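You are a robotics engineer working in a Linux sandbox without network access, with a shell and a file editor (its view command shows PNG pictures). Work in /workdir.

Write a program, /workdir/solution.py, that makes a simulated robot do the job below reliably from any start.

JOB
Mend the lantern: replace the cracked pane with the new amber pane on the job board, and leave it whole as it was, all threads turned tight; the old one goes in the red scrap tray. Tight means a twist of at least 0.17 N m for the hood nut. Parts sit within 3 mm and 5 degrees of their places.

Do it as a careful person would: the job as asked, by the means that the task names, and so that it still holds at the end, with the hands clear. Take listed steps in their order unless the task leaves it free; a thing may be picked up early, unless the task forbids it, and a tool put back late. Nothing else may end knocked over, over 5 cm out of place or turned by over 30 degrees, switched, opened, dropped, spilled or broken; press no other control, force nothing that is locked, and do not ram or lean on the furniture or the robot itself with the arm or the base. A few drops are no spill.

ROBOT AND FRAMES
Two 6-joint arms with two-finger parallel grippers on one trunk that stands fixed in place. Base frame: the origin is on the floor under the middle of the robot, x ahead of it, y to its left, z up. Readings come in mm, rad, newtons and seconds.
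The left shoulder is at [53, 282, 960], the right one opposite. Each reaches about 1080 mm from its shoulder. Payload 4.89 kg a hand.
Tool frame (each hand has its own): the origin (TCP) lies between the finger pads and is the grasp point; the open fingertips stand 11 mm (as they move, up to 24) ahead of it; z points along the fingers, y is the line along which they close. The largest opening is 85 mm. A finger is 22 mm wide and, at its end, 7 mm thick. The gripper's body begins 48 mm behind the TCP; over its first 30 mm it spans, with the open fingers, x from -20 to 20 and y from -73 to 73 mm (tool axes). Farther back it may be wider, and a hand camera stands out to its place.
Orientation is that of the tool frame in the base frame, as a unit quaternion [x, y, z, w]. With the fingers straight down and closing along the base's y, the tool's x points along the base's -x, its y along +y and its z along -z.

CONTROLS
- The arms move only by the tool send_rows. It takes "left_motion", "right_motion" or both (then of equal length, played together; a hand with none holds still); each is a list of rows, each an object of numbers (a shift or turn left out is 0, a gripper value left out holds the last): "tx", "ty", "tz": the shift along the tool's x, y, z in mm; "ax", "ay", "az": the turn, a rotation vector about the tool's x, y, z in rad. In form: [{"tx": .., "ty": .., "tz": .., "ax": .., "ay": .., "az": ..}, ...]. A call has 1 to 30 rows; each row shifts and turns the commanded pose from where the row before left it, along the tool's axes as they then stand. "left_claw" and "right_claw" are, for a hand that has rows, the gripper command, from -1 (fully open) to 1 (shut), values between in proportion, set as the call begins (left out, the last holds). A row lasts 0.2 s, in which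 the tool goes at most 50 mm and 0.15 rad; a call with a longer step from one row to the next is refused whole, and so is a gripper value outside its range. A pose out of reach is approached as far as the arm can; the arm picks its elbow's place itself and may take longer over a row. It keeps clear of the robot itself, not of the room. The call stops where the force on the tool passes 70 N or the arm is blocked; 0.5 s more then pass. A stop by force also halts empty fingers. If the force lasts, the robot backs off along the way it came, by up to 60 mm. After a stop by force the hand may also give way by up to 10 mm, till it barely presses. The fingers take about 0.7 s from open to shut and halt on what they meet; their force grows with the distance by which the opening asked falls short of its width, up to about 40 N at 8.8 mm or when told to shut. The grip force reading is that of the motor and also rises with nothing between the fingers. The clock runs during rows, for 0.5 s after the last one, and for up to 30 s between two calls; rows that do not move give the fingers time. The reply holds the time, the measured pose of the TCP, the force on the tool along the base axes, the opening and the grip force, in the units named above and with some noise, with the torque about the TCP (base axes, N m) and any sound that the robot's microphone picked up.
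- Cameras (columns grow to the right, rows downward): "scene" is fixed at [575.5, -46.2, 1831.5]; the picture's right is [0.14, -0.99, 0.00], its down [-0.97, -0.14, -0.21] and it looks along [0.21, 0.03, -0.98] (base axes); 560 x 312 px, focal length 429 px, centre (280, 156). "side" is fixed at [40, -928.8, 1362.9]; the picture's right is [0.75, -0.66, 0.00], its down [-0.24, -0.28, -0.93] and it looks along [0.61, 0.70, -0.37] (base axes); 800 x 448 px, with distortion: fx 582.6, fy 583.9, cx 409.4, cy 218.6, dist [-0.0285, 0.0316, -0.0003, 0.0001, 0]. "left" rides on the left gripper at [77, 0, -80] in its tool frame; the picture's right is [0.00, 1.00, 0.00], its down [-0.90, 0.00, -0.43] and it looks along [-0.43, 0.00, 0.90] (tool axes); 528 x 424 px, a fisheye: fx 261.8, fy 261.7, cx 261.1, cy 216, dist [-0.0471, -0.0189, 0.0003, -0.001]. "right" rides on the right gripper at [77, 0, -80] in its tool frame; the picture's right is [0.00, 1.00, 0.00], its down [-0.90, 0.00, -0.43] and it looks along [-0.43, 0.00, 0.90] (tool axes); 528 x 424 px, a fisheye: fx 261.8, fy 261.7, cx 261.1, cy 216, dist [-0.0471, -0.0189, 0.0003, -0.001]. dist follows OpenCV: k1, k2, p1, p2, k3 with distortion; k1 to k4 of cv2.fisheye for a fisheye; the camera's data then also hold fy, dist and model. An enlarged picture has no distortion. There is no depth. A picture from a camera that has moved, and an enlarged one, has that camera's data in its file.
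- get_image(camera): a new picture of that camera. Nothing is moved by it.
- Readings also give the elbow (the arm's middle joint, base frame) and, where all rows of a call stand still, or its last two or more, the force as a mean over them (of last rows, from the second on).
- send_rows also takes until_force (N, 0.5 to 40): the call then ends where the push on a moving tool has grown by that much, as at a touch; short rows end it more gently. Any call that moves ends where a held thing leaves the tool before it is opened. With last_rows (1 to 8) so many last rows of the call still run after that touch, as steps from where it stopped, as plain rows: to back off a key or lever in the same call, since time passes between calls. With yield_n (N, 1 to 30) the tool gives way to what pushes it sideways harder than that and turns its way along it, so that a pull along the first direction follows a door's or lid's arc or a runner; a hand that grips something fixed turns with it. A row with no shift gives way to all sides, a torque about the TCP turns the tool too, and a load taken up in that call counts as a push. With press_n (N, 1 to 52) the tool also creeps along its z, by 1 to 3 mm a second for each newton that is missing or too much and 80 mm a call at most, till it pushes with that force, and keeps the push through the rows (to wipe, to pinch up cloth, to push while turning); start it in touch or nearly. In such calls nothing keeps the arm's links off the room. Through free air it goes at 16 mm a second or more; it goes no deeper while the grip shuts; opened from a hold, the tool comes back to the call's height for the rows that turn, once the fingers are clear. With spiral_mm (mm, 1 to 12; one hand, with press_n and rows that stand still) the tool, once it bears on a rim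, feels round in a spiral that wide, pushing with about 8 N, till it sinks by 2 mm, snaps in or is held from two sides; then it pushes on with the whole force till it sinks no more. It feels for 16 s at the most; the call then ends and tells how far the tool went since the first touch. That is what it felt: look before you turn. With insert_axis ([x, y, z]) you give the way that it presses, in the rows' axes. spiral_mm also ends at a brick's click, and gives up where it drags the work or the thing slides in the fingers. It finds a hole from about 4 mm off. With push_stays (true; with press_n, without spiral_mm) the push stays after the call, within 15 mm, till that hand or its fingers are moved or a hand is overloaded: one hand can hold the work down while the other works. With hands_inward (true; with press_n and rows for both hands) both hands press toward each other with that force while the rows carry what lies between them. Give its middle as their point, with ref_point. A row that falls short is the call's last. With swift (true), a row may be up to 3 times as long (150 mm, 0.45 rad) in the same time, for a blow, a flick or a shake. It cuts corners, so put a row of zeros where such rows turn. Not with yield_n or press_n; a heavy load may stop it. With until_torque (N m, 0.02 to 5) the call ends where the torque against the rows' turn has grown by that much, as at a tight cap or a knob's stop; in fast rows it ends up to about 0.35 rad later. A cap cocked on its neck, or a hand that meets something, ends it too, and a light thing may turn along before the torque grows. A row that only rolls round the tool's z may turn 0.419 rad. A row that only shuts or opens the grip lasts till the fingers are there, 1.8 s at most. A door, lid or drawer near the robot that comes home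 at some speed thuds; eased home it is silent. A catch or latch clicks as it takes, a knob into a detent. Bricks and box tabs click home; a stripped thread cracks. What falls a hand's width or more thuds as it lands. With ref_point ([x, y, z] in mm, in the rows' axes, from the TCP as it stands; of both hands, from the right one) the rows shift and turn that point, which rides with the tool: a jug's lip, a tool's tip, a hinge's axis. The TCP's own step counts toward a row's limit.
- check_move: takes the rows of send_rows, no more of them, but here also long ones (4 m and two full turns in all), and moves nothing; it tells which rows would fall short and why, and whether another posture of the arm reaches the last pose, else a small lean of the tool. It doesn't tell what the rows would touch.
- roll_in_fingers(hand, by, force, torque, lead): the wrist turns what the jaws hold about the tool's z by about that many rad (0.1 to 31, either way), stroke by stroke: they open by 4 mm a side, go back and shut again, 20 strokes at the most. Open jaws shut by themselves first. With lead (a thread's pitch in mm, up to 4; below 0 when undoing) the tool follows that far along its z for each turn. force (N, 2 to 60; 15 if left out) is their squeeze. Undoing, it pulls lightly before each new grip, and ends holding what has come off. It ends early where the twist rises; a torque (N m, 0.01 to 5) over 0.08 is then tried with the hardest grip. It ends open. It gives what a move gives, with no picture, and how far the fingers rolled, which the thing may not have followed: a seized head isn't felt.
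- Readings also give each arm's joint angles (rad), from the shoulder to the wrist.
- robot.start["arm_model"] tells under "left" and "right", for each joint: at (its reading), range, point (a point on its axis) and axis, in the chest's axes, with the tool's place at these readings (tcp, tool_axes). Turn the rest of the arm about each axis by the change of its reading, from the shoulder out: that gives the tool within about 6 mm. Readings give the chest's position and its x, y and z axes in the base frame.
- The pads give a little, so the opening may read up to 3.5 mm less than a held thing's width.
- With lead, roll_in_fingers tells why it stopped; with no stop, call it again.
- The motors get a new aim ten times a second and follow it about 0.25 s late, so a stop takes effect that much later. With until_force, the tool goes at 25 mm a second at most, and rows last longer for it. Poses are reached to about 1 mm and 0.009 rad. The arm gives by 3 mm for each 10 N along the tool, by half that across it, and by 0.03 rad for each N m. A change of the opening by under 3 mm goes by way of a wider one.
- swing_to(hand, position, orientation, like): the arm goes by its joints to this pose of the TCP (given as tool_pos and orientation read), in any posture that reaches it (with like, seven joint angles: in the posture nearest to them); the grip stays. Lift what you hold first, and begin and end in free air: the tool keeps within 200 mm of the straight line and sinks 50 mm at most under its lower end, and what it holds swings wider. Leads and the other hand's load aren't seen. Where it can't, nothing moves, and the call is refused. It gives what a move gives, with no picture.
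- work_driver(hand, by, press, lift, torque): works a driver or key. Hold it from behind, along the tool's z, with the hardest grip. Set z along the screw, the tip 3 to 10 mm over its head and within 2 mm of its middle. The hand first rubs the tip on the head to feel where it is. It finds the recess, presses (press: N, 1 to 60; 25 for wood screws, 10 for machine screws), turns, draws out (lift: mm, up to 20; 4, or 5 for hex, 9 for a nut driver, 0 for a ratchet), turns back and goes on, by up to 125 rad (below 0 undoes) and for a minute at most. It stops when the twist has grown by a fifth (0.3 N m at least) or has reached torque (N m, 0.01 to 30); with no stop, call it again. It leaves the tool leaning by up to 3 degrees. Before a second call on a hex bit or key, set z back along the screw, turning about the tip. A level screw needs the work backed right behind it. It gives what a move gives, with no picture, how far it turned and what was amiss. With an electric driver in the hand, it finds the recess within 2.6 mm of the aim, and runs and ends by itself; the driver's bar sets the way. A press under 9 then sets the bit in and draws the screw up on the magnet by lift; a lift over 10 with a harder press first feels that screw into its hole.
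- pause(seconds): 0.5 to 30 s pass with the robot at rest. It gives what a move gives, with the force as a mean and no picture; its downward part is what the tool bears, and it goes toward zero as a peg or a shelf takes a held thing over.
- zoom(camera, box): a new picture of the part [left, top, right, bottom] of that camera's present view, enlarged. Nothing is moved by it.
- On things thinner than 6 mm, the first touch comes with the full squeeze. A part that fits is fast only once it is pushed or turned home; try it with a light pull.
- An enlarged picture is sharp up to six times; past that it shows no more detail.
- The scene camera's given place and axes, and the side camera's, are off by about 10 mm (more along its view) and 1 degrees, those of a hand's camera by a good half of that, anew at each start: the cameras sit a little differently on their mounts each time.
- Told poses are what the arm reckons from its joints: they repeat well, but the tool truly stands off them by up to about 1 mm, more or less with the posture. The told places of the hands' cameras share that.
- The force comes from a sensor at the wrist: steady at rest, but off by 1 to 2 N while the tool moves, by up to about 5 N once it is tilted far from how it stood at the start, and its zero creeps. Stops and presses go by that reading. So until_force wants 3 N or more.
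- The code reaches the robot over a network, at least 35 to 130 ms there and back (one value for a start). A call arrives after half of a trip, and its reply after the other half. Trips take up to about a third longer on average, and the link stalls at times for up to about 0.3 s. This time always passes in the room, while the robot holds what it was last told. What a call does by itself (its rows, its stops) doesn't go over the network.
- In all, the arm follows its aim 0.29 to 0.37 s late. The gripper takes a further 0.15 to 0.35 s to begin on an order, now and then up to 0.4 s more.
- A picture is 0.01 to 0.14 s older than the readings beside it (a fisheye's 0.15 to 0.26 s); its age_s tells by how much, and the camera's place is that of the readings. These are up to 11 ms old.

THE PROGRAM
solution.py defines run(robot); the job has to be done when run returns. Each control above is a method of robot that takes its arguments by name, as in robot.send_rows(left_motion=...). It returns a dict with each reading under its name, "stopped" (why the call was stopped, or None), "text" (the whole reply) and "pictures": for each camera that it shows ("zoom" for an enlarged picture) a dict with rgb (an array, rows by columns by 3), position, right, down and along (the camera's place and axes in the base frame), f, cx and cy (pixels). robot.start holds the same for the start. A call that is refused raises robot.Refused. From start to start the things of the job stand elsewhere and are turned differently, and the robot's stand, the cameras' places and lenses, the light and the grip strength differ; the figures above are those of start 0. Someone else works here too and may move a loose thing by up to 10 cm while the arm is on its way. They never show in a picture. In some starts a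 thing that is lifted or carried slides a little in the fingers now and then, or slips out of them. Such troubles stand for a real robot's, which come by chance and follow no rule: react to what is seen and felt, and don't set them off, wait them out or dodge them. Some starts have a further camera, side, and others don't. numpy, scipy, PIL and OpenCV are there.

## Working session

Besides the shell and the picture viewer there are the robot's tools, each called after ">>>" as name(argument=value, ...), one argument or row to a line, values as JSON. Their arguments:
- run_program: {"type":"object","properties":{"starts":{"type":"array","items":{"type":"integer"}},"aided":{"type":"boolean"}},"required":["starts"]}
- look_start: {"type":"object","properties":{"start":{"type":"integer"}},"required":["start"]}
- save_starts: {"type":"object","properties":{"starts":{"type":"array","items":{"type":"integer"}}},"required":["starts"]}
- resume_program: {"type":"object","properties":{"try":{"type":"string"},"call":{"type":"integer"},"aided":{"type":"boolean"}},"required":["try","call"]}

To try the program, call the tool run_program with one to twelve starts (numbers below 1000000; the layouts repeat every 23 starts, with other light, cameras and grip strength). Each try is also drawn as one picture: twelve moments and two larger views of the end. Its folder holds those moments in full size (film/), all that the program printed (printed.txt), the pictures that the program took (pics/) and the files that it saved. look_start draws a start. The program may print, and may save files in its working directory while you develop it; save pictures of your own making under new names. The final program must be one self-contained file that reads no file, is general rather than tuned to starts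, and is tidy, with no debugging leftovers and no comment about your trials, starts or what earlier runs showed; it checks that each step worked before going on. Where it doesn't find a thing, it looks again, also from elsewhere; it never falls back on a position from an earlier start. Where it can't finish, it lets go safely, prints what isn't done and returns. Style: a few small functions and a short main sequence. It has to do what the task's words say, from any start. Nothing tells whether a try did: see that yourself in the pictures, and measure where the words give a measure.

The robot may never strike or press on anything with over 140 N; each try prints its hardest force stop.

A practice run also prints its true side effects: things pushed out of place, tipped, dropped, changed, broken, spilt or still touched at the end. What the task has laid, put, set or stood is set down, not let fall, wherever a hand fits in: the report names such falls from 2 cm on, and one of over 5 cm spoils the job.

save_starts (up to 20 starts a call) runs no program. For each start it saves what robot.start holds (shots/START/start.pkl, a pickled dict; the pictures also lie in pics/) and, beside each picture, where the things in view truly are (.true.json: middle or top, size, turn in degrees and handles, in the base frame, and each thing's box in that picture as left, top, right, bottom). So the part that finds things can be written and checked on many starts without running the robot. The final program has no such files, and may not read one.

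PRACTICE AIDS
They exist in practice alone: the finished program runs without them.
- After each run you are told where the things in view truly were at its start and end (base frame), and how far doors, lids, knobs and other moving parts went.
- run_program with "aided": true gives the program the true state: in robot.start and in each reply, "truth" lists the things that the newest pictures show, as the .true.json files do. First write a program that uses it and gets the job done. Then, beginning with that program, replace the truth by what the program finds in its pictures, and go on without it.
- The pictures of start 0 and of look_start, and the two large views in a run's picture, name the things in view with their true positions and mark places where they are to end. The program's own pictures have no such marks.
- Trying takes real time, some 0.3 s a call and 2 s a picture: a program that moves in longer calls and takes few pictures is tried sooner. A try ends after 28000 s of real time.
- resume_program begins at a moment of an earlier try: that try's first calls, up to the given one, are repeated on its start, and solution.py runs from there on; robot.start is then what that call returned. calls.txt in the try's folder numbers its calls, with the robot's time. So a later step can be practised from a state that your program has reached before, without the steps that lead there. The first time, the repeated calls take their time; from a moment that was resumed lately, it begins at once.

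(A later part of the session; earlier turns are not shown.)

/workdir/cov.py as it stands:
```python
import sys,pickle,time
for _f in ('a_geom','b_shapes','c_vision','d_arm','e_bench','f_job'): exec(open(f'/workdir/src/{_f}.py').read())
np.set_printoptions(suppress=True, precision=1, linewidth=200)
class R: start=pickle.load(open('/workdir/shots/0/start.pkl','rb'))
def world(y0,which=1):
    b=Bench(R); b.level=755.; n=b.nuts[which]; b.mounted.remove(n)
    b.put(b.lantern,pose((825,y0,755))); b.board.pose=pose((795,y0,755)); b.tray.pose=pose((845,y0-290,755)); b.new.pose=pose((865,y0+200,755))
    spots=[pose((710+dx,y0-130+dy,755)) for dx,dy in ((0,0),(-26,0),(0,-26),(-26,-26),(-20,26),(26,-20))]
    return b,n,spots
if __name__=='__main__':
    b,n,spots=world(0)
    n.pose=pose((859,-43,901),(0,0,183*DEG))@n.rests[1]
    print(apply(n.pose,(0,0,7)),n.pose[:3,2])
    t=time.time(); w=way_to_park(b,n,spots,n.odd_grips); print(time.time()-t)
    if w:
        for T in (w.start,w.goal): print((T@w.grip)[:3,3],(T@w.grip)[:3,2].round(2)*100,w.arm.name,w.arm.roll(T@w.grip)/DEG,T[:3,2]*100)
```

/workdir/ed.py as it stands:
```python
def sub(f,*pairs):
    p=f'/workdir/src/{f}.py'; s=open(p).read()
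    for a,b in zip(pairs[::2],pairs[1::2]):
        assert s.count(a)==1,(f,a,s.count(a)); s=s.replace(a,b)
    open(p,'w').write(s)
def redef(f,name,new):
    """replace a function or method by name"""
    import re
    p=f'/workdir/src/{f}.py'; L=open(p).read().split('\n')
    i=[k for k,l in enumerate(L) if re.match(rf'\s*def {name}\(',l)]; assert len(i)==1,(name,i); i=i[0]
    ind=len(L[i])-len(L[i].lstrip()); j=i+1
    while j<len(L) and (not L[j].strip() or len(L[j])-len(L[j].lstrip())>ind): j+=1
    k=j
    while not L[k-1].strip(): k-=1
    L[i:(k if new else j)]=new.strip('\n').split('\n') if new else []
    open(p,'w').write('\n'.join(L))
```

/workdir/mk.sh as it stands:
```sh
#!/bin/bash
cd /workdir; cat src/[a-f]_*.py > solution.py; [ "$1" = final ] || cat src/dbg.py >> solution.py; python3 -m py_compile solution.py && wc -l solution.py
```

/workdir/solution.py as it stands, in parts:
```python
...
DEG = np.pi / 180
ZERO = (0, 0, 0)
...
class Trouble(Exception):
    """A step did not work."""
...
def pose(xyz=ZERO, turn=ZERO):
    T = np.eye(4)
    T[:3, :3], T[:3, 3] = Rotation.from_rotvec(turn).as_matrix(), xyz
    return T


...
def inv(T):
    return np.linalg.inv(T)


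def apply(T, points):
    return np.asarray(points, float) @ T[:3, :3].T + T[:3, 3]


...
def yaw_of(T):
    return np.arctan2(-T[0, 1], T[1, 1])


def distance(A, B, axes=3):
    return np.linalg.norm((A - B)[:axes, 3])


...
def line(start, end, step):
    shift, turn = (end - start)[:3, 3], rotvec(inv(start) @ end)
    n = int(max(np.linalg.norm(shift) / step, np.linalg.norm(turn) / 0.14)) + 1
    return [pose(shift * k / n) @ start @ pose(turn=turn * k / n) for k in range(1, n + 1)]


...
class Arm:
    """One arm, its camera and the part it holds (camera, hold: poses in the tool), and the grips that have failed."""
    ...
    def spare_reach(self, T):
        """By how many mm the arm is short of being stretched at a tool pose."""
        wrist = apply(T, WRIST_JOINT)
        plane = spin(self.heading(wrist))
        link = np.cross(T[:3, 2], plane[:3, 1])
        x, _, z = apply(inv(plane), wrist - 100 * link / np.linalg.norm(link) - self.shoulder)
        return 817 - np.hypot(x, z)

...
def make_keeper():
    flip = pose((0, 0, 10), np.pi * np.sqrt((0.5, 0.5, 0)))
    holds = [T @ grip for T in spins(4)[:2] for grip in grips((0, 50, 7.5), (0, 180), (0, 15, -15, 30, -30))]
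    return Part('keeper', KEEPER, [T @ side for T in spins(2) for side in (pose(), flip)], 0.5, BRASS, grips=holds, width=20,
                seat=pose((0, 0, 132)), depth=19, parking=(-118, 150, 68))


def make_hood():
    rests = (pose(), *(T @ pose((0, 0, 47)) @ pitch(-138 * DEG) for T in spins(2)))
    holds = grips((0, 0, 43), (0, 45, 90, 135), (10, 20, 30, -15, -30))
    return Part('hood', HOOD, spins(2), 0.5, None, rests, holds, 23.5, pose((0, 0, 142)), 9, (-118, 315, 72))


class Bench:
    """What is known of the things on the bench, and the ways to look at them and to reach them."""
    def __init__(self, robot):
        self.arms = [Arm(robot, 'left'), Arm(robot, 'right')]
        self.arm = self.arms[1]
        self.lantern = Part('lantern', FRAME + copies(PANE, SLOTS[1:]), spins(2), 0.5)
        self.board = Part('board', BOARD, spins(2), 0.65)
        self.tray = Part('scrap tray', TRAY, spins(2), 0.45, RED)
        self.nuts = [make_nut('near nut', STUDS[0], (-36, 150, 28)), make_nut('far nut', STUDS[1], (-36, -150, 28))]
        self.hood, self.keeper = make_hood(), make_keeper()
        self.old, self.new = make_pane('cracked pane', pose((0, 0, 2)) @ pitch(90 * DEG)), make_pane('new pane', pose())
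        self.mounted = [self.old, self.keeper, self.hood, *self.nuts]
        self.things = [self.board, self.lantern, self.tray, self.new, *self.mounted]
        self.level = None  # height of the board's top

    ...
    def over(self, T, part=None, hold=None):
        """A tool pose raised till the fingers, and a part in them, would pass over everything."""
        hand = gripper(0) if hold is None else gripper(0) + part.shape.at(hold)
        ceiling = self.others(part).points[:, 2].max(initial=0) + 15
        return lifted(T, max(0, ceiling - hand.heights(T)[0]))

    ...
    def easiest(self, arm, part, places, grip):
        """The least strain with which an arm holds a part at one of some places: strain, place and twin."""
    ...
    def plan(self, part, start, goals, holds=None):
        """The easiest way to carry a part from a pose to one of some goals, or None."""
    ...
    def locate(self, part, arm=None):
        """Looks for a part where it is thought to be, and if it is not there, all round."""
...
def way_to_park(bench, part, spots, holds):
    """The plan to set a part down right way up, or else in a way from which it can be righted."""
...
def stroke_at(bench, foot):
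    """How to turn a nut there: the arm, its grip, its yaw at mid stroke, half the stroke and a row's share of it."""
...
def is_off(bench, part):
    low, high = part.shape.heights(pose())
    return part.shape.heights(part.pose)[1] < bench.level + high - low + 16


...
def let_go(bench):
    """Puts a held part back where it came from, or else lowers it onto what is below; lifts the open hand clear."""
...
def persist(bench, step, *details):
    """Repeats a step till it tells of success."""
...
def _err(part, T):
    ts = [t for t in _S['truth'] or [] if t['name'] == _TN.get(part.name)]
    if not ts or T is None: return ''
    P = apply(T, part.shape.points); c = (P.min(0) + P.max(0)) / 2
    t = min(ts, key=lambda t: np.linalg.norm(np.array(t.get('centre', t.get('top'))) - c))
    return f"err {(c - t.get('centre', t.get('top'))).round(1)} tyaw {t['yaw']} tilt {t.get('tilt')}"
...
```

View /workdir/v/fail45.png

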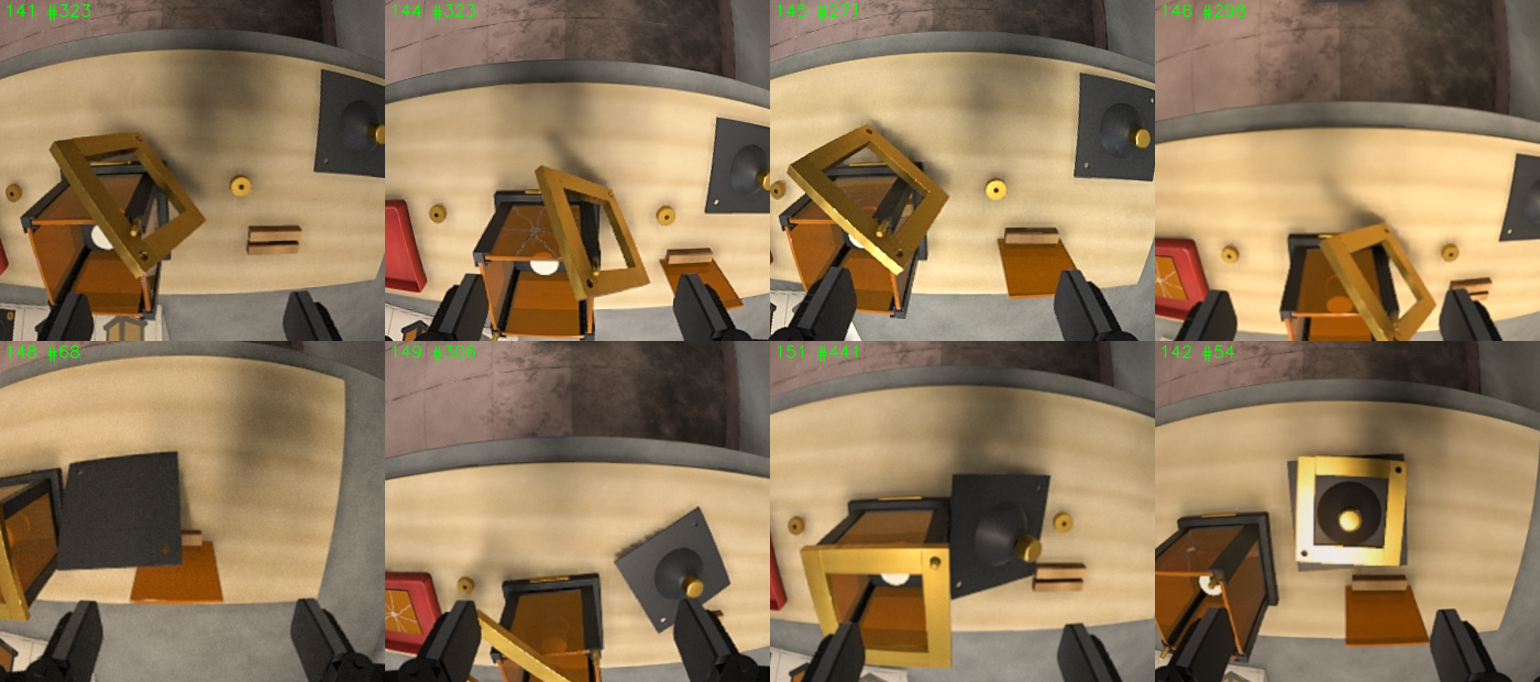

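```bash
cd /workdir && cat > e32.py <<'E'
from ed import *
sub('e_bench', "(-36, 150, 28)", "(-36, 235, 28)", "(-36, -150, 28)", "(-24, -150, 28)", "parking=(-118, 150, 68)", "parking=(-120, -142, 68)", "(-118, 315, 72)", "(-120, 146, 72)")
E
python3 e32.py && cat > hdrop3.py <<'E'


# ======== practice experiment: hood or keeper released while crossing the lantern's edge
_D = dict(at=None, part=None)
_follow = Arm.follow
def _follow2(self, poses, opening=None, still=0, **options):
    if _D['at'] and self.part is _D['part'] and not options:
        L = _S['bench'].lantern.pose
        side = [distance(T @ self.hold, L, 2) > _D['at'] for T in [self.aim] + poses]
        if len(set(side)) == 2:
            fine = [U for a, b in zip([self.aim] + poses, poses) for U in line(a, b, 3)]
            k = next(k for k, T in enumerate(fine) if (distance(T @ self.hold, L, 2) > _D['at']) != side[0])
            j = side.index(not side[0]) - 1
            part = self.part
            _follow(self, poses[:j] + [fine[k]])
            at = apply(inv(L) @ self.tool @ self.hold, ZERO).round(0)
            self.part, _D['at'] = None, None
            _follow(self, poses[j + 1:j + 3] or [self.aim], part.width + 10, still=4)
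            part.fell_at = self.tool
            raise Trouble(f'DROP {"in " if side[0] else "out"} {at[:2]}')
    return _follow(self, poses, opening, still, **options)
Arm.follow = _follow2

def _try(bench, part, work, done):
    last, n = None, 0
    for _ in range(7):
        try:
            bench.locate(part)
            if _D.get('fresh'):
                _D['fresh'] = False
                p = inv(bench.lantern.pose) @ part.pose
                print('   found', p[:3, 3].round(0), 'tilt', round(np.arccos(np.clip(p[2, 2], -1, 1)) / DEG), _err(part, part.pose).replace('tyaw', 'y'))
            if done(bench, part):
                return
            work(bench, part)
        except Trouble as trouble:
            print(str(trouble) if 'DROP' in str(trouble) else '   ' + str(trouble))
            let_go(bench)
            if 'DROP' in str(trouble):
                _D['fresh'] = True
                return
            n = n + 1 if str(trouble) == last else 0
            last = str(trouble)
            if n >= 1 and ('cannot find' in last or 'no hand' in last):
                break
    raise Trouble('stuck')

def _run(robot):
    bench = Bench(robot)
    seed = int(robot.start['pictures']['left']['rgb'].sum())
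    rng = np.random.default_rng(seed)
    near, far = bench.nuts
    part = bench.hood if WHICH(seed) else bench.keeper
    print(part.name)
    def parked(bench, part):
        return is_off(bench, part) and distance(part.pose, bench.lantern.pose @ pose((*part.parking[:2], 0))) < 70
    try:
        persist(bench, survey)
        for p in (far, near, bench.hood)[:2 if part is bench.hood else 3]:
            persist(bench, work_on, p, park, is_off)
        _D['part'] = part
        for trial in range(6):
            _D['at'] = rng.uniform(35, 135)
            _try(bench, part, *((park, parked) if trial % 3 != 1 else (fit_in, is_on)))
            _D['at'] = None
            _try(bench, part, *((park, parked) if trial % 3 == 0 else (fit_in, is_on)))
    except Trouble as trouble:
        print('END', trouble)
E
./mk.sh && cat hdrop3.py >> solution.py && echo "WHICH = lambda seed: seed % 2" >> solution.py && python3 -m py_compile solution.py && python3 - <<'E'
import numpy as np
from cov import *
for y0 in (-50,0,50,100):
  for k in (0,1):
    b,n,_=world(y0,k)
    st=stroke_at(b,(b.lantern.pose@n.seat)[:3,3])
    spot=pose(b.lantern.pose[:3,3]+(*n.parking[:2],0))
    s,_,tw=b.easiest(st.arm,n,[spot],st.grip)
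    print(y0,n.name,st.arm.name,None if tw is None else (round(yaw_of(spot@tw@st.grip)/DEG),round(st.arm.spare_reach(b.over(spot@tw@st.grip,n,inv(st.grip))))))
  b,n,_=world(y0,0); b.mounted=[b.old,b.keeper,b.hood]
  for n in b.nuts: n.pose=b.lantern.pose@pose((*n.parking[:2],0))
  for p in (b.hood,b.keeper):
    w=way_to_park(b,p,[b.lantern.pose@pose((*p.parking[:2],0))],p.grips)
    print('  ',p.name,w.arm.name,[(round(yaw_of(T@w.grip)/DEG),round(np.arccos(min(1,-(T@w.grip)[2,2]))/DEG)) for T in (w.start,w.goal)],(w.start@w.grip)[:3,3]-w.start[:3,3]); b.mounted.remove(p); p.pose=w.goal
  for p in (b.keeper,b.hood):
    w=b.plan(p,p.pose,[b.lantern.pose@p.seat]); print('   back',p.name,w and (w.arm.name,[(round(yaw_of(T@w.grip)/DEG),round(np.arccos(min(1,-(T@w.grip)[2,2]))/DEG)) for T in (w.start,w.goal)])); p.pose=b.lantern.pose@p.seat
E
```

```text
1271 solution.py
-50 near nut left (-15, 109)
-50 far nut right (15, 160)
   hood right [(45, 10), (45, 10)] [-2.2 -2.2 60.7]
   keeper right [(0, 0), (0, 0)] [  0.  -50.   25.5]
   back keeper ('right', [(0, 0), (0, 0)])
   back hood ('right', [(45, 10), (45, 10)])
0 near nut left (-15, 122)
0 far nut right (15, 145)
   hood right [(45, 10), (45, 10)] [-2.2 -2.2 60.7]
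   keeper right [(0, 0), (0, 0)] [  0.  -50.   25.5]
   back keeper ('right', [(0, 0), (0, 0)])
   back hood ('right', [(45, 10), (45, 10)])
50 near nut left (0, 132)
50 far nut left (-15, 48)
   hood right [(45, 10), (45, 10)] [-2.2 -2.2 60.7]
   keeper right [(0, 0), (0, 0)] [  0.  -50.   25.5]
   back keeper ('right', [(0, 0), (0, 0)])
   back hood ('right', [(45, 10), (45, 10)])
100 near nut left (0, 139)
100 far nut left (-15, 58)
   hood left [(0, 10), (0, 10)] [-3.1  0.  60.7]
   keeper left [(0, 0), (0, 0)] [ 0.  50.  25.5]
   back keeper ('left', [(0, 0), (0, 0)])
   back hood ('left', [(0, 10), (0, 10)])
```

>>> run_program(
  starts=[128,129,130,131,132,133,134,135,136,137,138,139],
  aided=true,
)

```text
start 128: the program ran to its end; ended at 473 s after 212 calls; force stops 0; side effects: none; picture: runs/046_start128/film.png
truly, at the start (base frame, mm): amber pane middle [865.0, 200.0, 812.0], turned -90.0 degrees; amber pane middle [825.0, -50.0, 828.0], turned 0.0 degrees; amber pane middle [825.0, 50.0, 828.0], turned 0.0 degrees; brass keeper middle [825.0, 0.0, 892.0], turned -90.0 degrees; lantern hood middle [825.0, 0.0, 923.0], turned -90.0 degrees; hood nut middle [775.0, 50.0, 908.0], turned -90.0 degrees; hood nut middle [875.0, -50.0, 908.0], turned -90.0 degrees; cracked pane middle [775.0, 0.0, 828.0], turned -90.0 degrees; red scrap tray top [845.0, -290.0, 759.0], turned -90.0 degrees
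truly, at the end (base frame, mm): amber pane middle [865.0, 200.0, 812.0], turned -90.0 degrees; amber pane middle [825.0, -51.0, 828.0], turned 0.0 degrees; amber pane middle [875.0, -1.0, 828.0], turned -90.0 degrees; amber pane middle [825.0, 49.0, 828.0], turned 0.0 degrees; brass keeper middle [804.0, 146.0, 771.0], turned -83.0 degrees; lantern hood middle [706.0, 146.0, 781.0], turned -89.0 degrees; hood nut middle [789.0, 234.0, 762.0], turned -180.0 degrees; hood nut middle [802.0, -150.0, 762.0], turned -46.0 degrees; cracked pane middle [775.0, -1.0, 828.0], turned -90.0 degrees; red scrap tray top [845.0, -290.0, 759.0], turned -90.0 degrees; lantern frame middle [824.0, -1.0, 830.0], turned -90.0 degrees; job board middle [795.0, 0.0, 755.0], turned -90.0 degrees; scrap tray middle [845.0, -290.0, 770.0], turned -90.0 degrees
keeper
the hood slipped out of the fingers
DROP out [-28. 115.]
   found [-18. 146.   7.] tilt 6 err [ 2.2 -1.8 -3.5] y -83.0 tilt 7
   no hand can get at the keeper
   no hand can get at the keeper
END stuck
t 473.0 pics 51 cpu 73

start 129: the program crashed; ended at 641 s after 284 calls; force stops 0; side effects: lantern hood is still touched; picture: runs/046_start129/film.png
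truly, at the start (base frame, mm): amber pane middle [865.0, 200.0, 812.0], turned -90.0 degrees; amber pane middle [825.0, -50.0, 828.0], turned 0.0 degrees; amber pane middle [825.0, 50.0, 828.0], turned 0.0 degrees; brass keeper middle [825.0, 0.0, 892.0], turned -90.0 degrees; lantern hood middle [825.0, 0.0, 923.0], turned -90.0 degrees; hood nut middle [775.0, 50.0, 908.0], turned -90.0 degrees; hood nut middle [875.0, -50.0, 908.0], turned -90.0 degrees; cracked pane middle [775.0, 0.0, 828.0], turned -90.0 degrees; red scrap tray top [845.0, -290.0, 759.0], turned -90.0 degrees
truly, at the end (base frame, mm): amber pane middle [865.0, 200.0, 812.0], turned -90.0 degrees; amber pane middle [826.0, -51.0, 828.0], turned 0.0 degrees; amber pane middle [876.0, -1.0, 828.0], turned -90.0 degrees; amber pane middle [826.0, 49.0, 828.0], turned 0.0 degrees; brass keeper middle [826.0, -2.0, 892.0], turned -89.0 degrees; lantern hood middle [758.0, 80.0, 946.0], turned -39.0 degrees; hood nut middle [791.0, 200.0, 762.0], turned -166.0 degrees; hood nut middle [802.0, -149.0, 762.0], turned -41.0 degrees; cracked pane middle [776.0, -1.0, 828.0], turned -90.0 degrees; red scrap tray top [845.0, -290.0, 759.0], turned -90.0 degrees; lantern frame middle [825.0, -1.0, 830.0], turned -90.0 degrees; job board middle [795.0, 0.0, 755.0], turned -90.0 degrees; scrap tray middle [845.0, -290.0, 770.0], turned -90.0 degrees
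hood
   the hood slipped out of the fingers
DROP out [-39.  49.]
   found [-52. 213.  48.] tilt 141 err [-0.7 15.7 19.7] y 85.0 tilt 141
   no room for the hood on the board
   no room for the hood on the board
   no room for the hood on the board
t 640.6 pics 71 cpu 88
Traceback (most recent call last):
  File "solution.py", line 1269, in run
    try: _run(_Robot(robot))
         ~~~~^^^^^^^^^^^^^^^
  File "solution.py", line 1335, in _run
    _try(bench, part, *((park, parked) if trial % 3 != 1 else (fit_in, is_on)))
    ~~~~^^^^^^^^^^^^^^^^^^^^^^^^^^^^^^^^^^^^^^^^^^^^^^^^^^^^^^^^^^^^^^^^^^^^^^^
  File "solution.py", line 1306, in _try
    work(bench, part)
    ~~~~^^^^^^^^^^^^^
  File "solution.py", line 1002, in fit_in
    insert(bench, bench.lantern.pose @ part.seat)
    ~~~~~~^^^^^^^^^^^^^^^^^^^^^^^^^^^^^^^^^^^^^^^
  File "solution.py", line 934, in insert
    bench.travel(arm, lifted(seat, part.depth + 14) @ inv(arm.hold))
    ~~~~~~~~~~~~^^^^^^^^^^^^^^^^^^^^^^^^^^^^^^^^^^^^^^^^^^^^^^^^^^^^
  File "solution.py", line 579, in travel
    arm.move(up, *[halfway] * bool(abs(roll) > 120 * DEG), above, still=1, opening=opening)
    ~~~~~~~~^^^^^^^^^^^^^^^^^^^^^^^^^^^^^^^^^^^^^^^^^^^^^^^^^^^^^^^^^^^^^^^^^^^^^^^^^^^^^^^
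  File "solution.py", line 436, in move
    if self.follow(poses, **options):
       ~~~~~~~~~~~^^^^^^^^^^^^^^^^^^
  File "solution.py", line 1289, in _follow2
    _follow(self, poses[j + 1:j + 3] or [self.aim], part.width + 10, still=4)
    ~~~~~~~^^^^^^^^^^^^^^^^^^^^^^^^^^^^^^^^^^^^^^^^^^^^^^^^^^^^^^^^^^^^^^^^^^
  File "solution.py", line 423, in follow
    self.reply = self.robot.send_rows(**{f'{self.name}_motion': rows}, **options)
                 ~~~~~~~~~~~~~~~~~~~~^^^^^^^^^^^^^^^^^^^^^^^^^^^^^^^^^^^^^^^^^^^^
  File "solution.py", line 1230, in send_rows
    r = self.r.send_rows(**k); n = 'left' if 'left_motion' in k else 'right'
Refused: row 1 steps farther than a row can; nothing moved

start 130: the program ran to its end; ended at 547 s after 242 calls; force stops 0; side effects: none; picture: runs/046_start130/film.png
truly, at the start (base frame, mm): amber pane middle [865.0, 150.0, 812.0], turned -90.0 degrees; amber pane middle [825.0, -100.0, 828.0], turned 0.0 degrees; amber pane middle [825.0, 0.0, 828.0], turned 0.0 degrees; brass keeper middle [825.0, -50.0, 892.0], turned -90.0 degrees; lantern hood middle [825.0, -50.0, 923.0], turned -90.0 degrees; hood nut middle [775.0, 0.0, 908.0], turned -90.0 degrees; hood nut middle [875.0, -100.0, 908.0], turned -90.0 degrees; cracked pane middle [775.0, -50.0, 828.0], turned -90.0 degrees; red scrap tray top [845.0, -340.0, 759.0], turned -90.0 degrees; scrap tray middle [845.0, -340.0, 770.0], turned -90.0 degrees
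truly, at the end (base frame, mm): amber pane middle [865.0, 150.0, 812.0], turned -90.0 degrees; amber pane middle [825.0, -101.0, 828.0], turned 0.0 degrees; amber pane middle [875.0, -50.0, 828.0], turned -90.0 degrees; amber pane middle [825.0, -1.0, 828.0], turned 0.0 degrees; brass keeper middle [788.0, 9.0, 849.0], turned -55.0 degrees; lantern hood middle [706.0, 95.0, 781.0], turned -90.0 degrees; hood nut middle [791.0, 184.0, 762.0], turned -176.0 degrees; hood nut middle [801.0, -200.0, 762.0], turned -33.0 degrees; cracked pane middle [775.0, -50.0, 828.0], turned -90.0 degrees; red scrap tray top [845.0, -340.0, 759.0], turned -90.0 degrees; lantern frame middle [824.0, -51.0, 830.0], turned -90.0 degrees; job board middle [795.0, -50.0, 755.0], turned -90.0 degrees; scrap tray middle [845.0, -340.0, 770.0], turned -90.0 degrees
keeper
DROP out [-26.  63.]
   cannot find the keeper
   cannot find the keeper
END stuck
t 547.0 pics 78 cpu 121

start 131: the program ran to its end; ended at 1089 s after 545 calls; force stops 0; side effects: none; picture: runs/046_start131/film.png
truly, at the start (base frame, mm): amber pane middle [865.0, 250.0, 812.0], turned -90.0 degrees; amber pane middle [825.0, 0.0, 828.0], turned 0.0 degrees; amber pane middle [825.0, 100.0, 828.0], turned 0.0 degrees; brass keeper middle [825.0, 50.0, 892.0], turned -90.0 degrees; lantern hood middle [825.0, 50.0, 923.0], turned -90.0 degrees; hood nut middle [775.0, 100.0, 908.0], turned -90.0 degrees; hood nut middle [875.0, 0.0, 908.0], turned -90.0 degrees; cracked pane middle [775.0, 50.0, 828.0], turned -90.0 degrees; red scrap tray top [845.0, -240.0, 759.0], turned -90.0 degrees; scrap tray middle [845.0, -240.0, 770.0], turned -90.0 degrees
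truly, at the end (base frame, mm): amber pane middle [865.0, 250.0, 812.0], turned -90.0 degrees; amber pane middle [824.0, -1.0, 828.0], turned 0.0 degrees; amber pane middle [824.0, 99.0, 828.0], turned 0.0 degrees; brass keeper middle [824.0, 48.0, 892.0], turned -90.0 degrees; lantern hood middle [828.0, 49.0, 928.0], turned -90.0 degrees; hood nut middle [790.0, 284.0, 762.0], turned -166.0 degrees; hood nut middle [802.0, -100.0, 762.0], turned -5.0 degrees; cracked pane middle [774.0, 49.0, 828.0], turned -90.0 degrees; red scrap tray top [845.0, -240.0, 759.0], turned -90.0 degrees; lantern frame middle [824.0, 49.0, 830.0], turned -90.0 degrees; job board middle [795.0, 50.0, 755.0], turned -90.0 degrees
hood
DROP out [-49.  64.]
   found [-50. 126.   9.] tilt 7 err [-0.3 -3.3 -4. ] y -90.0 tilt 7
DROP in  [-36.  46.]
   found [-27.  35. 148.] tilt 8 err [-2.9  2.6 -5.6] y -91.0 tilt 8
   the hood does not go into its seat
   the hood does not go into its seat
   the hood does not go into its seat
   cannot find the lantern
   cannot find the lantern
END stuck
t 1088.8 pics 151 cpu 189

start 132: the program ran to its end; ended at 530 s after 234 calls; force stops 0; side effects: none; picture: runs/046_start132/film.png
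truly, at the start (base frame, mm): amber pane middle [865.0, 300.0, 812.0], turned -90.0 degrees; amber pane middle [825.0, 50.0, 828.0], turned 0.0 degrees; amber pane middle [825.0, 150.0, 828.0], turned 0.0 degrees; brass keeper middle [825.0, 100.0, 892.0], turned -90.0 degrees; lantern hood middle [825.0, 100.0, 923.0], turned -90.0 degrees; hood nut middle [775.0, 150.0, 908.0], turned -90.0 degrees; hood nut middle [875.0, 50.0, 908.0], turned -90.0 degrees; cracked pane middle [775.0, 100.0, 828.0], turned -90.0 degrees; red scrap tray top [845.0, -190.0, 759.0], turned -90.0 degrees
truly, at the end (base frame, mm): amber pane middle [865.0, 300.0, 812.0], turned -90.0 degrees; amber pane middle [825.0, 49.0, 828.0], turned 0.0 degrees; amber pane middle [875.0, 99.0, 828.0], turned -90.0 degrees; amber pane middle [825.0, 149.0, 828.0], turned 0.0 degrees; brass keeper middle [782.0, 154.0, 849.0], turned -62.0 degrees; lantern hood middle [706.0, 245.0, 781.0], turned -90.0 degrees; hood nut middle [791.0, 335.0, 762.0], turned -167.0 degrees; hood nut middle [802.0, -50.0, 762.0], turned -27.0 degrees; cracked pane middle [775.0, 99.0, 828.0], turned -90.0 degrees; red scrap tray top [845.0, -190.0, 759.0], turned -90.0 degrees; lantern frame middle [824.0, 99.0, 830.0], turned -90.0 degrees; job board middle [795.0, 100.0, 755.0], turned -90.0 degrees
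keeper
DROP out [-14.  35.]
   cannot find the keeper
   cannot find the keeper
END stuck
t 529.9 pics 72 cpu 113

start 133: the program ran to its end; ended at 792 s after 324 calls; force stops 0; side effects: none; picture: runs/046_start133/film.png
truly, at the start (base frame, mm): amber pane middle [865.0, 150.0, 812.0], turned -90.0 degrees; amber pane middle [825.0, -100.0, 828.0], turned 0.0 degrees; amber pane middle [825.0, 0.0, 828.0], turned 0.0 degrees; brass keeper middle [825.0, -50.0, 892.0], turned -90.0 degrees; lantern hood middle [825.0, -50.0, 923.0], turned -90.0 degrees; hood nut middle [775.0, 0.0, 908.0], turned -90.0 degrees; hood nut middle [875.0, -100.0, 908.0], turned -90.0 degrees; cracked pane middle [775.0, -50.0, 828.0], turned -90.0 degrees; red scrap tray top [845.0, -340.0, 759.0], turned -90.0 degrees
truly, at the end (base frame, mm): amber pane middle [865.0, 150.0, 812.0], turned -90.0 degrees; amber pane middle [825.0, -100.0, 828.0], turned 0.0 degrees; amber pane middle [875.0, -50.0, 828.0], turned -90.0 degrees; amber pane middle [825.0, 0.0, 828.0], turned 0.0 degrees; brass keeper middle [826.0, -51.0, 892.0], turned -90.0 degrees; lantern hood middle [795.0, 62.0, 825.0], turned -87.0 degrees; hood nut middle [768.0, 187.0, 762.0], turned -155.0 degrees; hood nut middle [801.0, -199.0, 762.0], turned -41.0 degrees; cracked pane middle [775.0, -50.0, 828.0], turned -90.0 degrees; red scrap tray top [845.0, -340.0, 759.0], turned -90.0 degrees; scrap tray middle [845.0, -340.0, 770.0], turned -90.0 degrees; lantern leaflet middle [1123.0, -336.0, 873.0], turned -80.0 degrees; lantern frame middle [824.0, -50.0, 830.0], turned -90.0 degrees; job board middle [795.0, -50.0, 755.0], turned -90.0 degrees
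hood
DROP out [-33.  41.]
   found [-53. 180.  47.] tilt 138 err [15.9 -2.9 18.7] y 82.0 tilt 139
DROP in  [-75.  91.]
   cannot find the hood
   cannot find the hood
END stuck
t 791.9 pics 124 cpu 248

start 134: the program crashed; ended at 533 s after 224 calls; force stops 0; side effects: lantern hood is still touched; picture: runs/046_start134/film.png
truly, at the start (base frame, mm): amber pane middle [865.0, 200.0, 812.0], turned -90.0 degrees; amber pane middle [825.0, -50.0, 828.0], turned 0.0 degrees; amber pane middle [825.0, 50.0, 828.0], turned 0.0 degrees; brass keeper middle [825.0, 0.0, 892.0], turned -90.0 degrees; lantern hood middle [825.0, 0.0, 923.0], turned -90.0 degrees; hood nut middle [775.0, 50.0, 908.0], turned -90.0 degrees; hood nut middle [875.0, -50.0, 908.0], turned -90.0 degrees; cracked pane middle [775.0, 0.0, 828.0], turned -90.0 degrees; red scrap tray top [845.0, -290.0, 759.0], turned -90.0 degrees
truly, at the end (base frame, mm): amber pane middle [865.0, 200.0, 812.0], turned -90.0 degrees; amber pane middle [825.0, -51.0, 828.0], turned 0.0 degrees; amber pane middle [875.0, -1.0, 828.0], turned -90.0 degrees; amber pane middle [825.0, 49.0, 828.0], turned 0.0 degrees; brass keeper middle [825.0, -1.0, 892.0], turned -90.0 degrees; lantern hood middle [754.0, 106.0, 946.0], turned -24.0 degrees; hood nut middle [794.0, 252.0, 762.0], turned 140.0 degrees; hood nut middle [802.0, -149.0, 762.0], turned -43.0 degrees; cracked pane middle [775.0, -1.0, 828.0], turned -90.0 degrees; red scrap tray top [845.0, -290.0, 759.0], turned -90.0 degrees; lantern frame middle [824.0, -1.0, 830.0], turned -90.0 degrees; job board middle [795.0, 0.0, 755.0], turned -90.0 degrees; scrap tray middle [845.0, -290.0, 770.0], turned -90.0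 degrees
hood
DROP out [-24.  29.]
   found [-53. 266.  47.] tilt 138 err [ 1.1 16.7 19.2] y 89.0 tilt 139
t 533.0 pics 59 cpu 104
Traceback (most recent call last):
  File "solution.py", line 1269, in run
    try: _run(_Robot(robot))
         ~~~~^^^^^^^^^^^^^^^
  File "solution.py", line 1335, in _run
    _try(bench, part, *((park, parked) if trial % 3 != 1 else (fit_in, is_on)))
    ~~~~^^^^^^^^^^^^^^^^^^^^^^^^^^^^^^^^^^^^^^^^^^^^^^^^^^^^^^^^^^^^^^^^^^^^^^^
  File "solution.py", line 1306, in _try
    work(bench, part)
    ~~~~^^^^^^^^^^^^^
  File "solution.py", line 1002, in fit_in
    insert(bench, bench.lantern.pose @ part.seat)
    ~~~~~~^^^^^^^^^^^^^^^^^^^^^^^^^^^^^^^^^^^^^^^
  File "solution.py", line 934, in insert
    bench.travel(arm, lifted(seat, part.depth + 14) @ inv(arm.hold))
    ~~~~~~~~~~~~^^^^^^^^^^^^^^^^^^^^^^^^^^^^^^^^^^^^^^^^^^^^^^^^^^^^
  File "solution.py", line 579, in travel
    arm.move(up, *[halfway] * bool(abs(roll) > 120 * DEG), above, still=1, opening=opening)
    ~~~~~~~~^^^^^^^^^^^^^^^^^^^^^^^^^^^^^^^^^^^^^^^^^^^^^^^^^^^^^^^^^^^^^^^^^^^^^^^^^^^^^^^
  File "solution.py", line 436, in move
    if self.follow(poses, **options):
       ~~~~~~~~~~~^^^^^^^^^^^^^^^^^^
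  File "solution.py", line 1289, in _follow2
    _follow(self, poses[j + 1:j + 3] or [self.aim], part.width + 10, still=4)
    ~~~~~~~^^^^^^^^^^^^^^^^^^^^^^^^^^^^^^^^^^^^^^^^^^^^^^^^^^^^^^^^^^^^^^^^^^
  File "solution.py", line 423, in follow
    self.reply = self.robot.send_rows(**{f'{self.name}_motion': rows}, **options)
                 ~~~~~~~~~~~~~~~~~~~~^^^^^^^^^^^^^^^^^^^^^^^^^^^^^^^^^^^^^^^^^^^^
  File "solution.py", line 1230, in send_rows
    r = self.r.send_rows(**k); n = 'left' if 'left_motion' in k else 'right'
Refused: row 1 steps farther than a row can; nothing moved

start 135: the program ran to its end; ended at 1208 s after 744 calls; force stops 0; side effects: none; picture: runs/046_start135/film.png
truly, at the start (base frame, mm): amber pane middle [865.0, 300.0, 812.0], turned -90.0 degrees; amber pane middle [825.0, 50.0, 828.0], turned 0.0 degrees; brass keeper middle [825.0, 100.0, 892.0], turned -90.0 degrees; lantern hood middle [825.0, 100.0, 923.0], turned -90.0 degrees; hood nut middle [775.0, 150.0, 908.0], turned -90.0 degrees; hood nut middle [875.0, 50.0, 908.0], turned -90.0 degrees; cracked pane middle [775.0, 100.0, 828.0], turned -90.0 degrees; red scrap tray top [845.0, -190.0, 759.0], turned -90.0 degrees
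truly, at the end (base frame, mm): amber pane middle [865.0, 300.0, 812.0], turned -90.0 degrees; amber pane middle [825.0, 50.0, 828.0], turned 0.0 degrees; amber pane middle [875.0, 100.0, 828.0], turned -90.0 degrees; amber pane middle [825.0, 150.0, 828.0], turned 0.0 degrees; brass keeper middle [825.0, 100.0, 892.0], turned -90.0 degrees; lantern hood middle [828.0, 111.0, 932.0], turned -92.0 degrees; hood nut middle [791.0, 335.0, 762.0], turned -167.0 degrees; hood nut middle [802.0, -50.0, 762.0], turned -27.0 degrees; cracked pane middle [775.0, 100.0, 828.0], turned -90.0 degrees; red scrap tray top [845.0, -190.0, 759.0], turned -90.0 degrees; lantern frame middle [824.0, 100.0, 830.0], turned -90.0 degrees; job board middle [795.0, 100.0, 755.0], turned -90.0 degrees; scrap tray middle [845.0, -190.0, 770.0], turned -90.0 degrees
hood
DROP out [-28.  34.]
   found [-31.  38. 149.] tilt 8 err [-1.8  2.2 -4.7] y -91.0 tilt 8
DROP in  [-23.  37.]
   found [ -2.   6. 151.] tilt 6 err [-2.  -1.9 -3.8] y -91.0 tilt 6
   the hood does not go into its seat
   the hood does not go into its seat
   the hood does not go into its seat
   the hood does not go into its seat
   the hood does not go into its seat
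   the hood does not go into its seat
   the hood does not go into its seat
END stuck
t 1208.1 pics 208 cpu 200

start 136: the program ran to its end; ended at 614 s after 269 calls; force stops 0; side effects: none; picture: runs/046_start136/film.png
truly, at the start (base frame, mm): amber pane middle [865.0, 200.0, 812.0], turned -90.0 degrees; amber pane middle [825.0, -50.0, 828.0], turned 0.0 degrees; amber pane middle [825.0, 50.0, 828.0], turned 0.0 degrees; brass keeper middle [825.0, 0.0, 892.0], turned -90.0 degrees; lantern hood middle [825.0, 0.0, 923.0], turned -90.0 degrees; hood nut middle [775.0, 50.0, 908.0], turned -90.0 degrees; hood nut middle [875.0, -50.0, 908.0], turned -90.0 degrees; cracked pane middle [775.0, 0.0, 828.0], turned -90.0 degrees; red scrap tray top [845.0, -290.0, 759.0], turned -90.0 degrees
truly, at the end (base frame, mm): amber pane middle [865.0, 200.0, 812.0], turned -90.0 degrees; amber pane middle [825.0, -51.0, 828.0], turned 0.0 degrees; amber pane middle [875.0, 0.0, 828.0], turned -90.0 degrees; amber pane middle [825.0, 49.0, 828.0], turned 0.0 degrees; brass keeper middle [821.0, -7.0, 901.0], turned -84.0 degrees; lantern hood middle [774.0, 175.0, 782.0], turned 85.0 degrees; hood nut middle [789.0, 237.0, 762.0], turned 178.0 degrees; hood nut middle [802.0, -150.0, 762.0], turned -43.0 degrees; cracked pane middle [775.0, -1.0, 828.0], turned -90.0 degrees; red scrap tray top [845.0, -290.0, 759.0], turned -90.0 degrees; lantern frame middle [824.0, -1.0, 830.0], turned -90.0 degrees; job board middle [795.0, 0.0, 755.0], turned -90.0 degrees; scrap tray middle [845.0, -290.0, 770.0], turned -90.0 degrees
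hood
DROP out [-59.  75.]
   found [-76. 121.   9.] tilt 7 err [-0.  -4.  -3.8] y -90.0 tilt 7
DROP in  [-54.  86.]
   cannot find the hood
   cannot find the hood
END stuck
t 613.9 pics 100 cpu 197

start 137: the program ran to its end; ended at 523 s after 228 calls; force stops 0; side effects: none; picture: runs/046_start137/film.png
truly, at the start (base frame, mm): amber pane middle [865.0, 200.0, 812.0], turned -90.0 degrees; amber pane middle [825.0, -50.0, 828.0], turned 0.0 degrees; amber pane middle [825.0, 50.0, 828.0], turned 0.0 degrees; brass keeper middle [825.0, 0.0, 892.0], turned -90.0 degrees; lantern hood middle [825.0, 0.0, 923.0], turned -90.0 degrees; hood nut middle [775.0, 50.0, 908.0], turned -90.0 degrees; hood nut middle [875.0, -50.0, 908.0], turned -90.0 degrees; cracked pane middle [775.0, 0.0, 828.0], turned -90.0 degrees; red scrap tray top [845.0, -290.0, 759.0], turned -90.0 degrees; scrap tray middle [845.0, -290.0, 770.0], turned -90.0 degrees
truly, at the end (base frame, mm): amber pane middle [865.0, 200.0, 812.0], turned -90.0 degrees; amber pane middle [825.0, -51.0, 828.0], turned 0.0 degrees; amber pane middle [875.0, -1.0, 828.0], turned -90.0 degrees; amber pane middle [825.0, 49.0, 828.0], turned 0.0 degrees; brass keeper middle [777.0, 56.0, 846.0], turned 26.0 degrees; lantern hood middle [711.0, 147.0, 781.0], turned -91.0 degrees; hood nut middle [791.0, 235.0, 762.0], turned 179.0 degrees; hood nut middle [801.0, -151.0, 762.0], turned -44.0 degrees; cracked pane middle [775.0, -1.0, 828.0], turned -90.0 degrees; red scrap tray top [845.0, -290.0, 759.0], turned -90.0 degrees; lantern frame middle [824.0, -1.0, 830.0], turned -90.0 degrees; job board middle [795.0, 0.0, 755.0], turned -90.0 degrees; scrap tray middle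 [845.0, -290.0, 770.0], turned -90.0 degrees
keeper
DROP out [-18.  43.]
   cannot find the keeper
   cannot find the keeper
END stuck
t 522.8 pics 65 cpu 107

start 138: the program ran to its end; ended at 721 s after 352 calls; force stops 0; side effects: none; picture: runs/046_start138/film.png
truly, at the start (base frame, mm): amber pane middle [865.0, 250.0, 812.0], turned -90.0 degrees; amber pane middle [825.0, 0.0, 828.0], turned 0.0 degrees; amber pane middle [825.0, 100.0, 828.0], turned 0.0 degrees; brass keeper middle [825.0, 50.0, 892.0], turned -90.0 degrees; lantern hood middle [825.0, 50.0, 923.0], turned -90.0 degrees; hood nut middle [775.0, 100.0, 908.0], turned -90.0 degrees; hood nut middle [875.0, 0.0, 908.0], turned -90.0 degrees; cracked pane middle [775.0, 50.0, 828.0], turned -90.0 degrees; red scrap tray top [845.0, -240.0, 759.0], turned -90.0 degrees
truly, at the end (base frame, mm): amber pane middle [865.0, 250.0, 812.0], turned -90.0 degrees; amber pane middle [825.0, -1.0, 828.0], turned 1.0 degrees; amber pane middle [875.0, 50.0, 828.0], turned -89.0 degrees; amber pane middle [824.0, 99.0, 828.0], turned 1.0 degrees; brass keeper middle [825.0, 49.0, 892.0], turned -89.0 degrees; lantern hood middle [788.0, 254.0, 782.0], turned 88.0 degrees; hood nut middle [789.0, 285.0, 762.0], turned -165.0 degrees; hood nut middle [802.0, -102.0, 762.0], turned -31.0 degrees; cracked pane middle [774.0, 49.0, 828.0], turned -89.0 degrees; red scrap tray top [845.0, -240.0, 759.0], turned -90.0 degrees; lantern frame middle [824.0, 49.0, 830.0], turned -89.0 degrees; job board middle [795.0, 50.0, 755.0], turned -90.0 degrees; scrap tray middle [845.0, -240.0, 770.0], turned -90.0 degrees
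hood
DROP out [-80. 103.]
   found [-105.  138.    1.] tilt 0 err [-0.3 -0.6  0.2] y -93.0 tilt 0
   the hood slipped out of the fingers
DROP in  [-69.  87.]
   found [-35. 224.  47.] tilt 138 err [ 0.8 16.9 18.8] y 88.0 tilt 139
   no room for the hood on the board
   no room for the hood on the board
   no room for the hood on the board
   no room for the hood on the board
   no room for the hood on the board
   no room for the hood on the board
   no room for the hood on the board
END stuck
t 721.1 pics 110 cpu 135

start 139: the program ran to its end; ended at 617 s after 262 calls; force stops 0; side effects: none; picture: runs/046_start139/film.png
truly, at the start (base frame, mm): amber pane middle [865.0, 200.0, 812.0], turned -90.0 degrees; amber pane middle [825.0, -50.0, 828.0], turned 0.0 degrees; amber pane middle [825.0, 50.0, 828.0], turned 0.0 degrees; brass keeper middle [825.0, 0.0, 892.0], turned -90.0 degrees; lantern hood middle [825.0, 0.0, 923.0], turned -90.0 degrees; hood nut middle [775.0, 50.0, 908.0], turned -90.0 degrees; hood nut middle [875.0, -50.0, 908.0], turned -90.0 degrees; cracked pane middle [775.0, 0.0, 828.0], turned -90.0 degrees; red scrap tray top [845.0, -290.0, 759.0], turned -90.0 degrees
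truly, at the end (base frame, mm): amber pane middle [865.0, 200.0, 812.0], turned -90.0 degrees; amber pane middle [827.0, -50.0, 828.0], turned 0.0 degrees; amber pane middle [876.0, 0.0, 828.0], turned -90.0 degrees; amber pane middle [826.0, 50.0, 828.0], turned 0.0 degrees; brass keeper middle [826.0, -1.0, 892.0], turned -89.0 degrees; lantern hood middle [774.0, 175.0, 782.0], turned 84.0 degrees; hood nut middle [793.0, 240.0, 762.0], turned 178.0 degrees; hood nut middle [800.0, -151.0, 762.0], turned 20.0 degrees; cracked pane middle [776.0, -1.0, 828.0], turned -90.0 degrees; red scrap tray top [845.0, -290.0, 759.0], turned -90.0 degrees; scrap tray middle [845.0, -290.0, 770.0], turned -90.0 degrees; lantern leaflet middle [1117.0, -276.0, 873.0], turned -95.0 degrees; lantern frame middle [825.0, 0.0, 830.0], turned -90.0 degrees; job board middle [795.0, 0.0, 755.0], turned -90.0 degrees
hood
the far nut slipped out of the fingers
DROP out [-47.  58.]
   cannot find the hood
   cannot find the hood
END stuck
t 616.7 pics 95 cpu 194
```

```bash
cd /workdir && grep -n "DROP in" -A70 runs/046_start135/log.txt | grep -v "(hunt\|(tint" | cut -c5-135 | sed -n '5,34p'; echo; grep "held hood" runs/046_start135/log.txt | sed -n '1,40p' | cut -c1-120 | awk 'NR%5==1'; echo; for s in 136 139; do grep "DROP" -A60 runs/046_start$s/log.txt | grep "identify\|hunt hood" | tail -14 | cut -c1-95 | head -8; echo; done
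```

```text
  identify hood False #43 0.19 0.19 0.19 0.19 [705.9 285.2 755.6  -0.1  -0.    0. ] -> [705.9 285.2 755.6  -0.1  -0.    0. ] 
    l t=444.9 n=9 [792.8, 99.9, 1003.8] F [-0.2, -0.1, 0.1] Tz 0.01 op 85.0 {'t_claw': -1.0} 
  identify hood True #45 0.81 0.80 0.75 0.75 [825.1 104.7 899.4   0.    0.    0.2] -> [822.8 105.9 906.6  -4.4   4.2  -0.6] err [-2
  hunt hood True #45 0.81 0.80 0.75 0.75
  plan hood ('left', (0, 7), (0, 10), array([825.1,  99.7, 897.4,   0. ,   0. ,   0.2]))
    l t=453.9 n=5 [795.5, 100.1, 1003.8] F [-0.4, 0.3, -0.2] Tz 0.02 op 85.0 {'t_claw': -1.0} 
  identify lantern False #46 0.22 0.22 0.22 0.22 [825.1  99.7 755.4   0.    0.    0.2] -> [825.1  99.7 755.4   0.    0.    0.2] 
    l t=457.4 n=9 [794.9, 319.5, 1003.9] F [-0.1, -0.3, 0.3] Tz 0.01 op 85.0 {'t_claw': -1.0} 
  identify lantern False #48 0.46 0.46 0.44 0.44 [825.5 101.  755.4   0.    0.    0. ] -> [825.1  99.7 755.4   0.    0.    0.2] 
  identify lantern False #49 0.35 0.33 0.32 0.27 [815.5 116.  755.4   0.    0.    6. ] -> [825.1  99.7 755.4   0.    0.    0.2] 
  identify lantern False #50 0.32 0.30 0.30 0.29 [820.5  81.  755.4   0.    0.    6. ] -> [825.1  99.7 755.4   0.    0.    0.2] 
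  hunt lantern False #50 0.32 0.30 0.30 0.29
    l t=465.0 n=10 [665.1, 99.2, 1004.1] F [0.3, -0.2, 0.6] Tz 0.01 op 85.0 {'t_claw': -1.0} 
  identify lantern False #52 0.14 0.14 0.12 0.10 [550.7 370.7 755.4   0.    0.  -90. ] -> [825.1  99.7 755.4   0.    0.    0.2] 
  hunt lantern False #52 0.14 0.14 0.12 0.10
    l t=471.0 n=10 [791.3, -120.8, 1003.1] F [0.1, -0.1, 0.8] Tz 0.04 op 85.0 {'t_claw': -1.0} 
  identify lantern True #54 0.57 0.57 0.55 0.55 [824.5  91.2 755.4   0.    0.  -90. ] -> [824.6 100.7 755.6   0.2  -0.  -89.7] 
  hunt lantern True #54 0.57 0.57 0.55 0.55
  stud #55 0.24 0.10 0.03 [874.1  150.71 901.75] [0. 0. 0.]
  stud #56 0.23 0.22 0.19 [774.63  50.17 901.41] [0. 0. 0.]
    l t=477.6 n=10 [824.9, 110.6, 1025.7] F [0.0, -0.5, 0.0] Tz 0.02 op 39.6 {'t_claw': 0.07} 
  sight hood True #57 0.82 [823.  106.5 906.6  -4.4   4.2  -0.5] err [-1.8 -1.4 -3.7] tyaw -91.0 tilt 6
    l t=480.0 n=3 [825.2, 111.1, 994.1] F [0.1, -0.5, 0.5] Tz 0.03 op 39.6 {'_force': 8.0} 
    l t=481.2 n=3 [824.0, 111.1, 993.0] F [0.4, -0.3, 0.6] Tz 0.03 op 39.6  
    l t=483.1 n=6 [823.8, 111.2, 966.7] F [0.2, -0.4, 0.4] Tz 0.03 op 39.6 {'_force': 4.0} 
    l t=484.9 n=1 [823.8, 111.2, 966.8] F [0.5, -0.1, 0.2] Tz 0.01 op 23.8 {'t_claw': 1.0} 
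    l t=486.8 n=6 [823.9, 111.1, 992.0] F [-0.2, -0.5, -2.2] Tz 0.02 op 23.8 {'_force': 8.0} 
    l t=490.7 n=16 [824.3, 103.7, 979.9] F [0.0, 0.3, -1.8] Tz 0.01 op 23.8  
  held hood #58 0.76 0.76 0.76 [ 0.  -0.1 -0.  -0.   0.1  0. ] err [0.2 0.2 0.6] tyaw -180.0 tilt 0
    l t=492.1 n=3 [824.2, 103.6, 971.2] F [-0.3, -0.3, -1.9] Tz 0.02 op 23.8  

  held hood #58 0.76 0.76 0.76 [ 0.  -0.1 -0.  -0.   0.1  0. ] err [0.2 0.2 0.6] tyaw -180.0 tilt 0
  held hood #63 0.75 0.74 0.74 [ 0.  -0.  -0.   0.  -0.1  0. ] err [-0.2  0.3  0.6] tyaw -180.0 tilt 1
  held hood #83 0.85 0.84 0.77 [ 0.4 -0.6  0.1 -0.5  0.   0.1] err [0.6 0.4 0.6] tyaw -179.0 tilt 0
  held hood #88 0.79 0.79 0.49 [-0.  0.  0.  0.  0.  0.] err [ 0.2 -0.2  0.6] tyaw -180.0 tilt 0
  held hood #106 0.80 0.79 0.79 [ 0.5  0.1 -0.1  0.   0.1 -0.1] err [0.1 0.3 0.7] tyaw -180.0 tilt 0
  held hood #111 0.77 0.77 0.48 [-0.   0.1 -0.   0.  -0.   0. ] err [-0.3 -0.   0.4] tyaw -180.0 tilt 0
  held hood #130 0.83 0.83 0.52 [-0.  -0.   0.1  0.1 -0.3  0.1] err [ 0.2  0.1 -0.1] tyaw -180.0 tilt 0
  held hood #135 0.83 0.82 0.57 [-0.1  0.2  0.1  0.1 -0.1  0.1] err [ 0.5 -0.3 -0. ] tyaw -180.0 tilt 1

  identify hood False #54 0.24 0.24 0.22 0.19 [ 897.6   38.7  802.4   -0.  -138.    -0. ] -> [7
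  identify hood False #55 0.22 0.22 0.22 0.22 [ 662.6  148.7  802.4  102.8 -102.8   39.5] -> [7
  hunt hood False #55 0.22 0.22 0.22 0.22
  identify hood False #57 0.52 0.52 0.44 0.44 [ 813.3 -282.2  802.4  168.    -0.    64.5] -> [7
  identify hood False #58 0.51 0.51 0.50 0.50 [1013.3 -217.2  802.4   -0.  -138.    -0. ] -> [7
  identify hood False #59 0.52 0.52 0.50 0.50 [1013.3 -237.2  802.4   -0.  -138.    -0. ] -> [7
  identify hood False #60 0.26 0.23 0.22 0.22 [ 833.3 -277.2  755.4    0.     0.   -90. ] -> [7
  hunt hood False #60 0.26 0.23 0.22 0.22

  identify hood False #49 0.40 0.40 0.40 0.40 [ 562.2 -225.3  801.9  168.    -0.    64.5] -> [8
  identify hood False #50 0.28 0.28 0.26 0.25 [ 687.2 -270.3  754.9    0.     0.     0. ] -> [8
  hunt hood False #50 0.28 0.28 0.26 0.25
  identify hood False #52 0.78 0.78 0.72 0.72 [ 770.3  182.7  801.9   96.6 -107.3   37.1] -> [8
  identify hood False #53 0.59 0.59 0.54 0.54 [ 770.3  182.7  801.9  102.8 -102.8   39.5] -> [8
  identify hood False #54 0.31 0.30 0.30 0.30 [770.3 172.7 754.9   0.    0.   84. ] -> [826.3  
  identify hood False #55 0.45 0.45 0.44 0.44 [ 765.3  152.7  801.9 -108.8  -98.   -41.8] -> [8
  hunt hood False #55 0.45 0.45 0.44 0.44
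```

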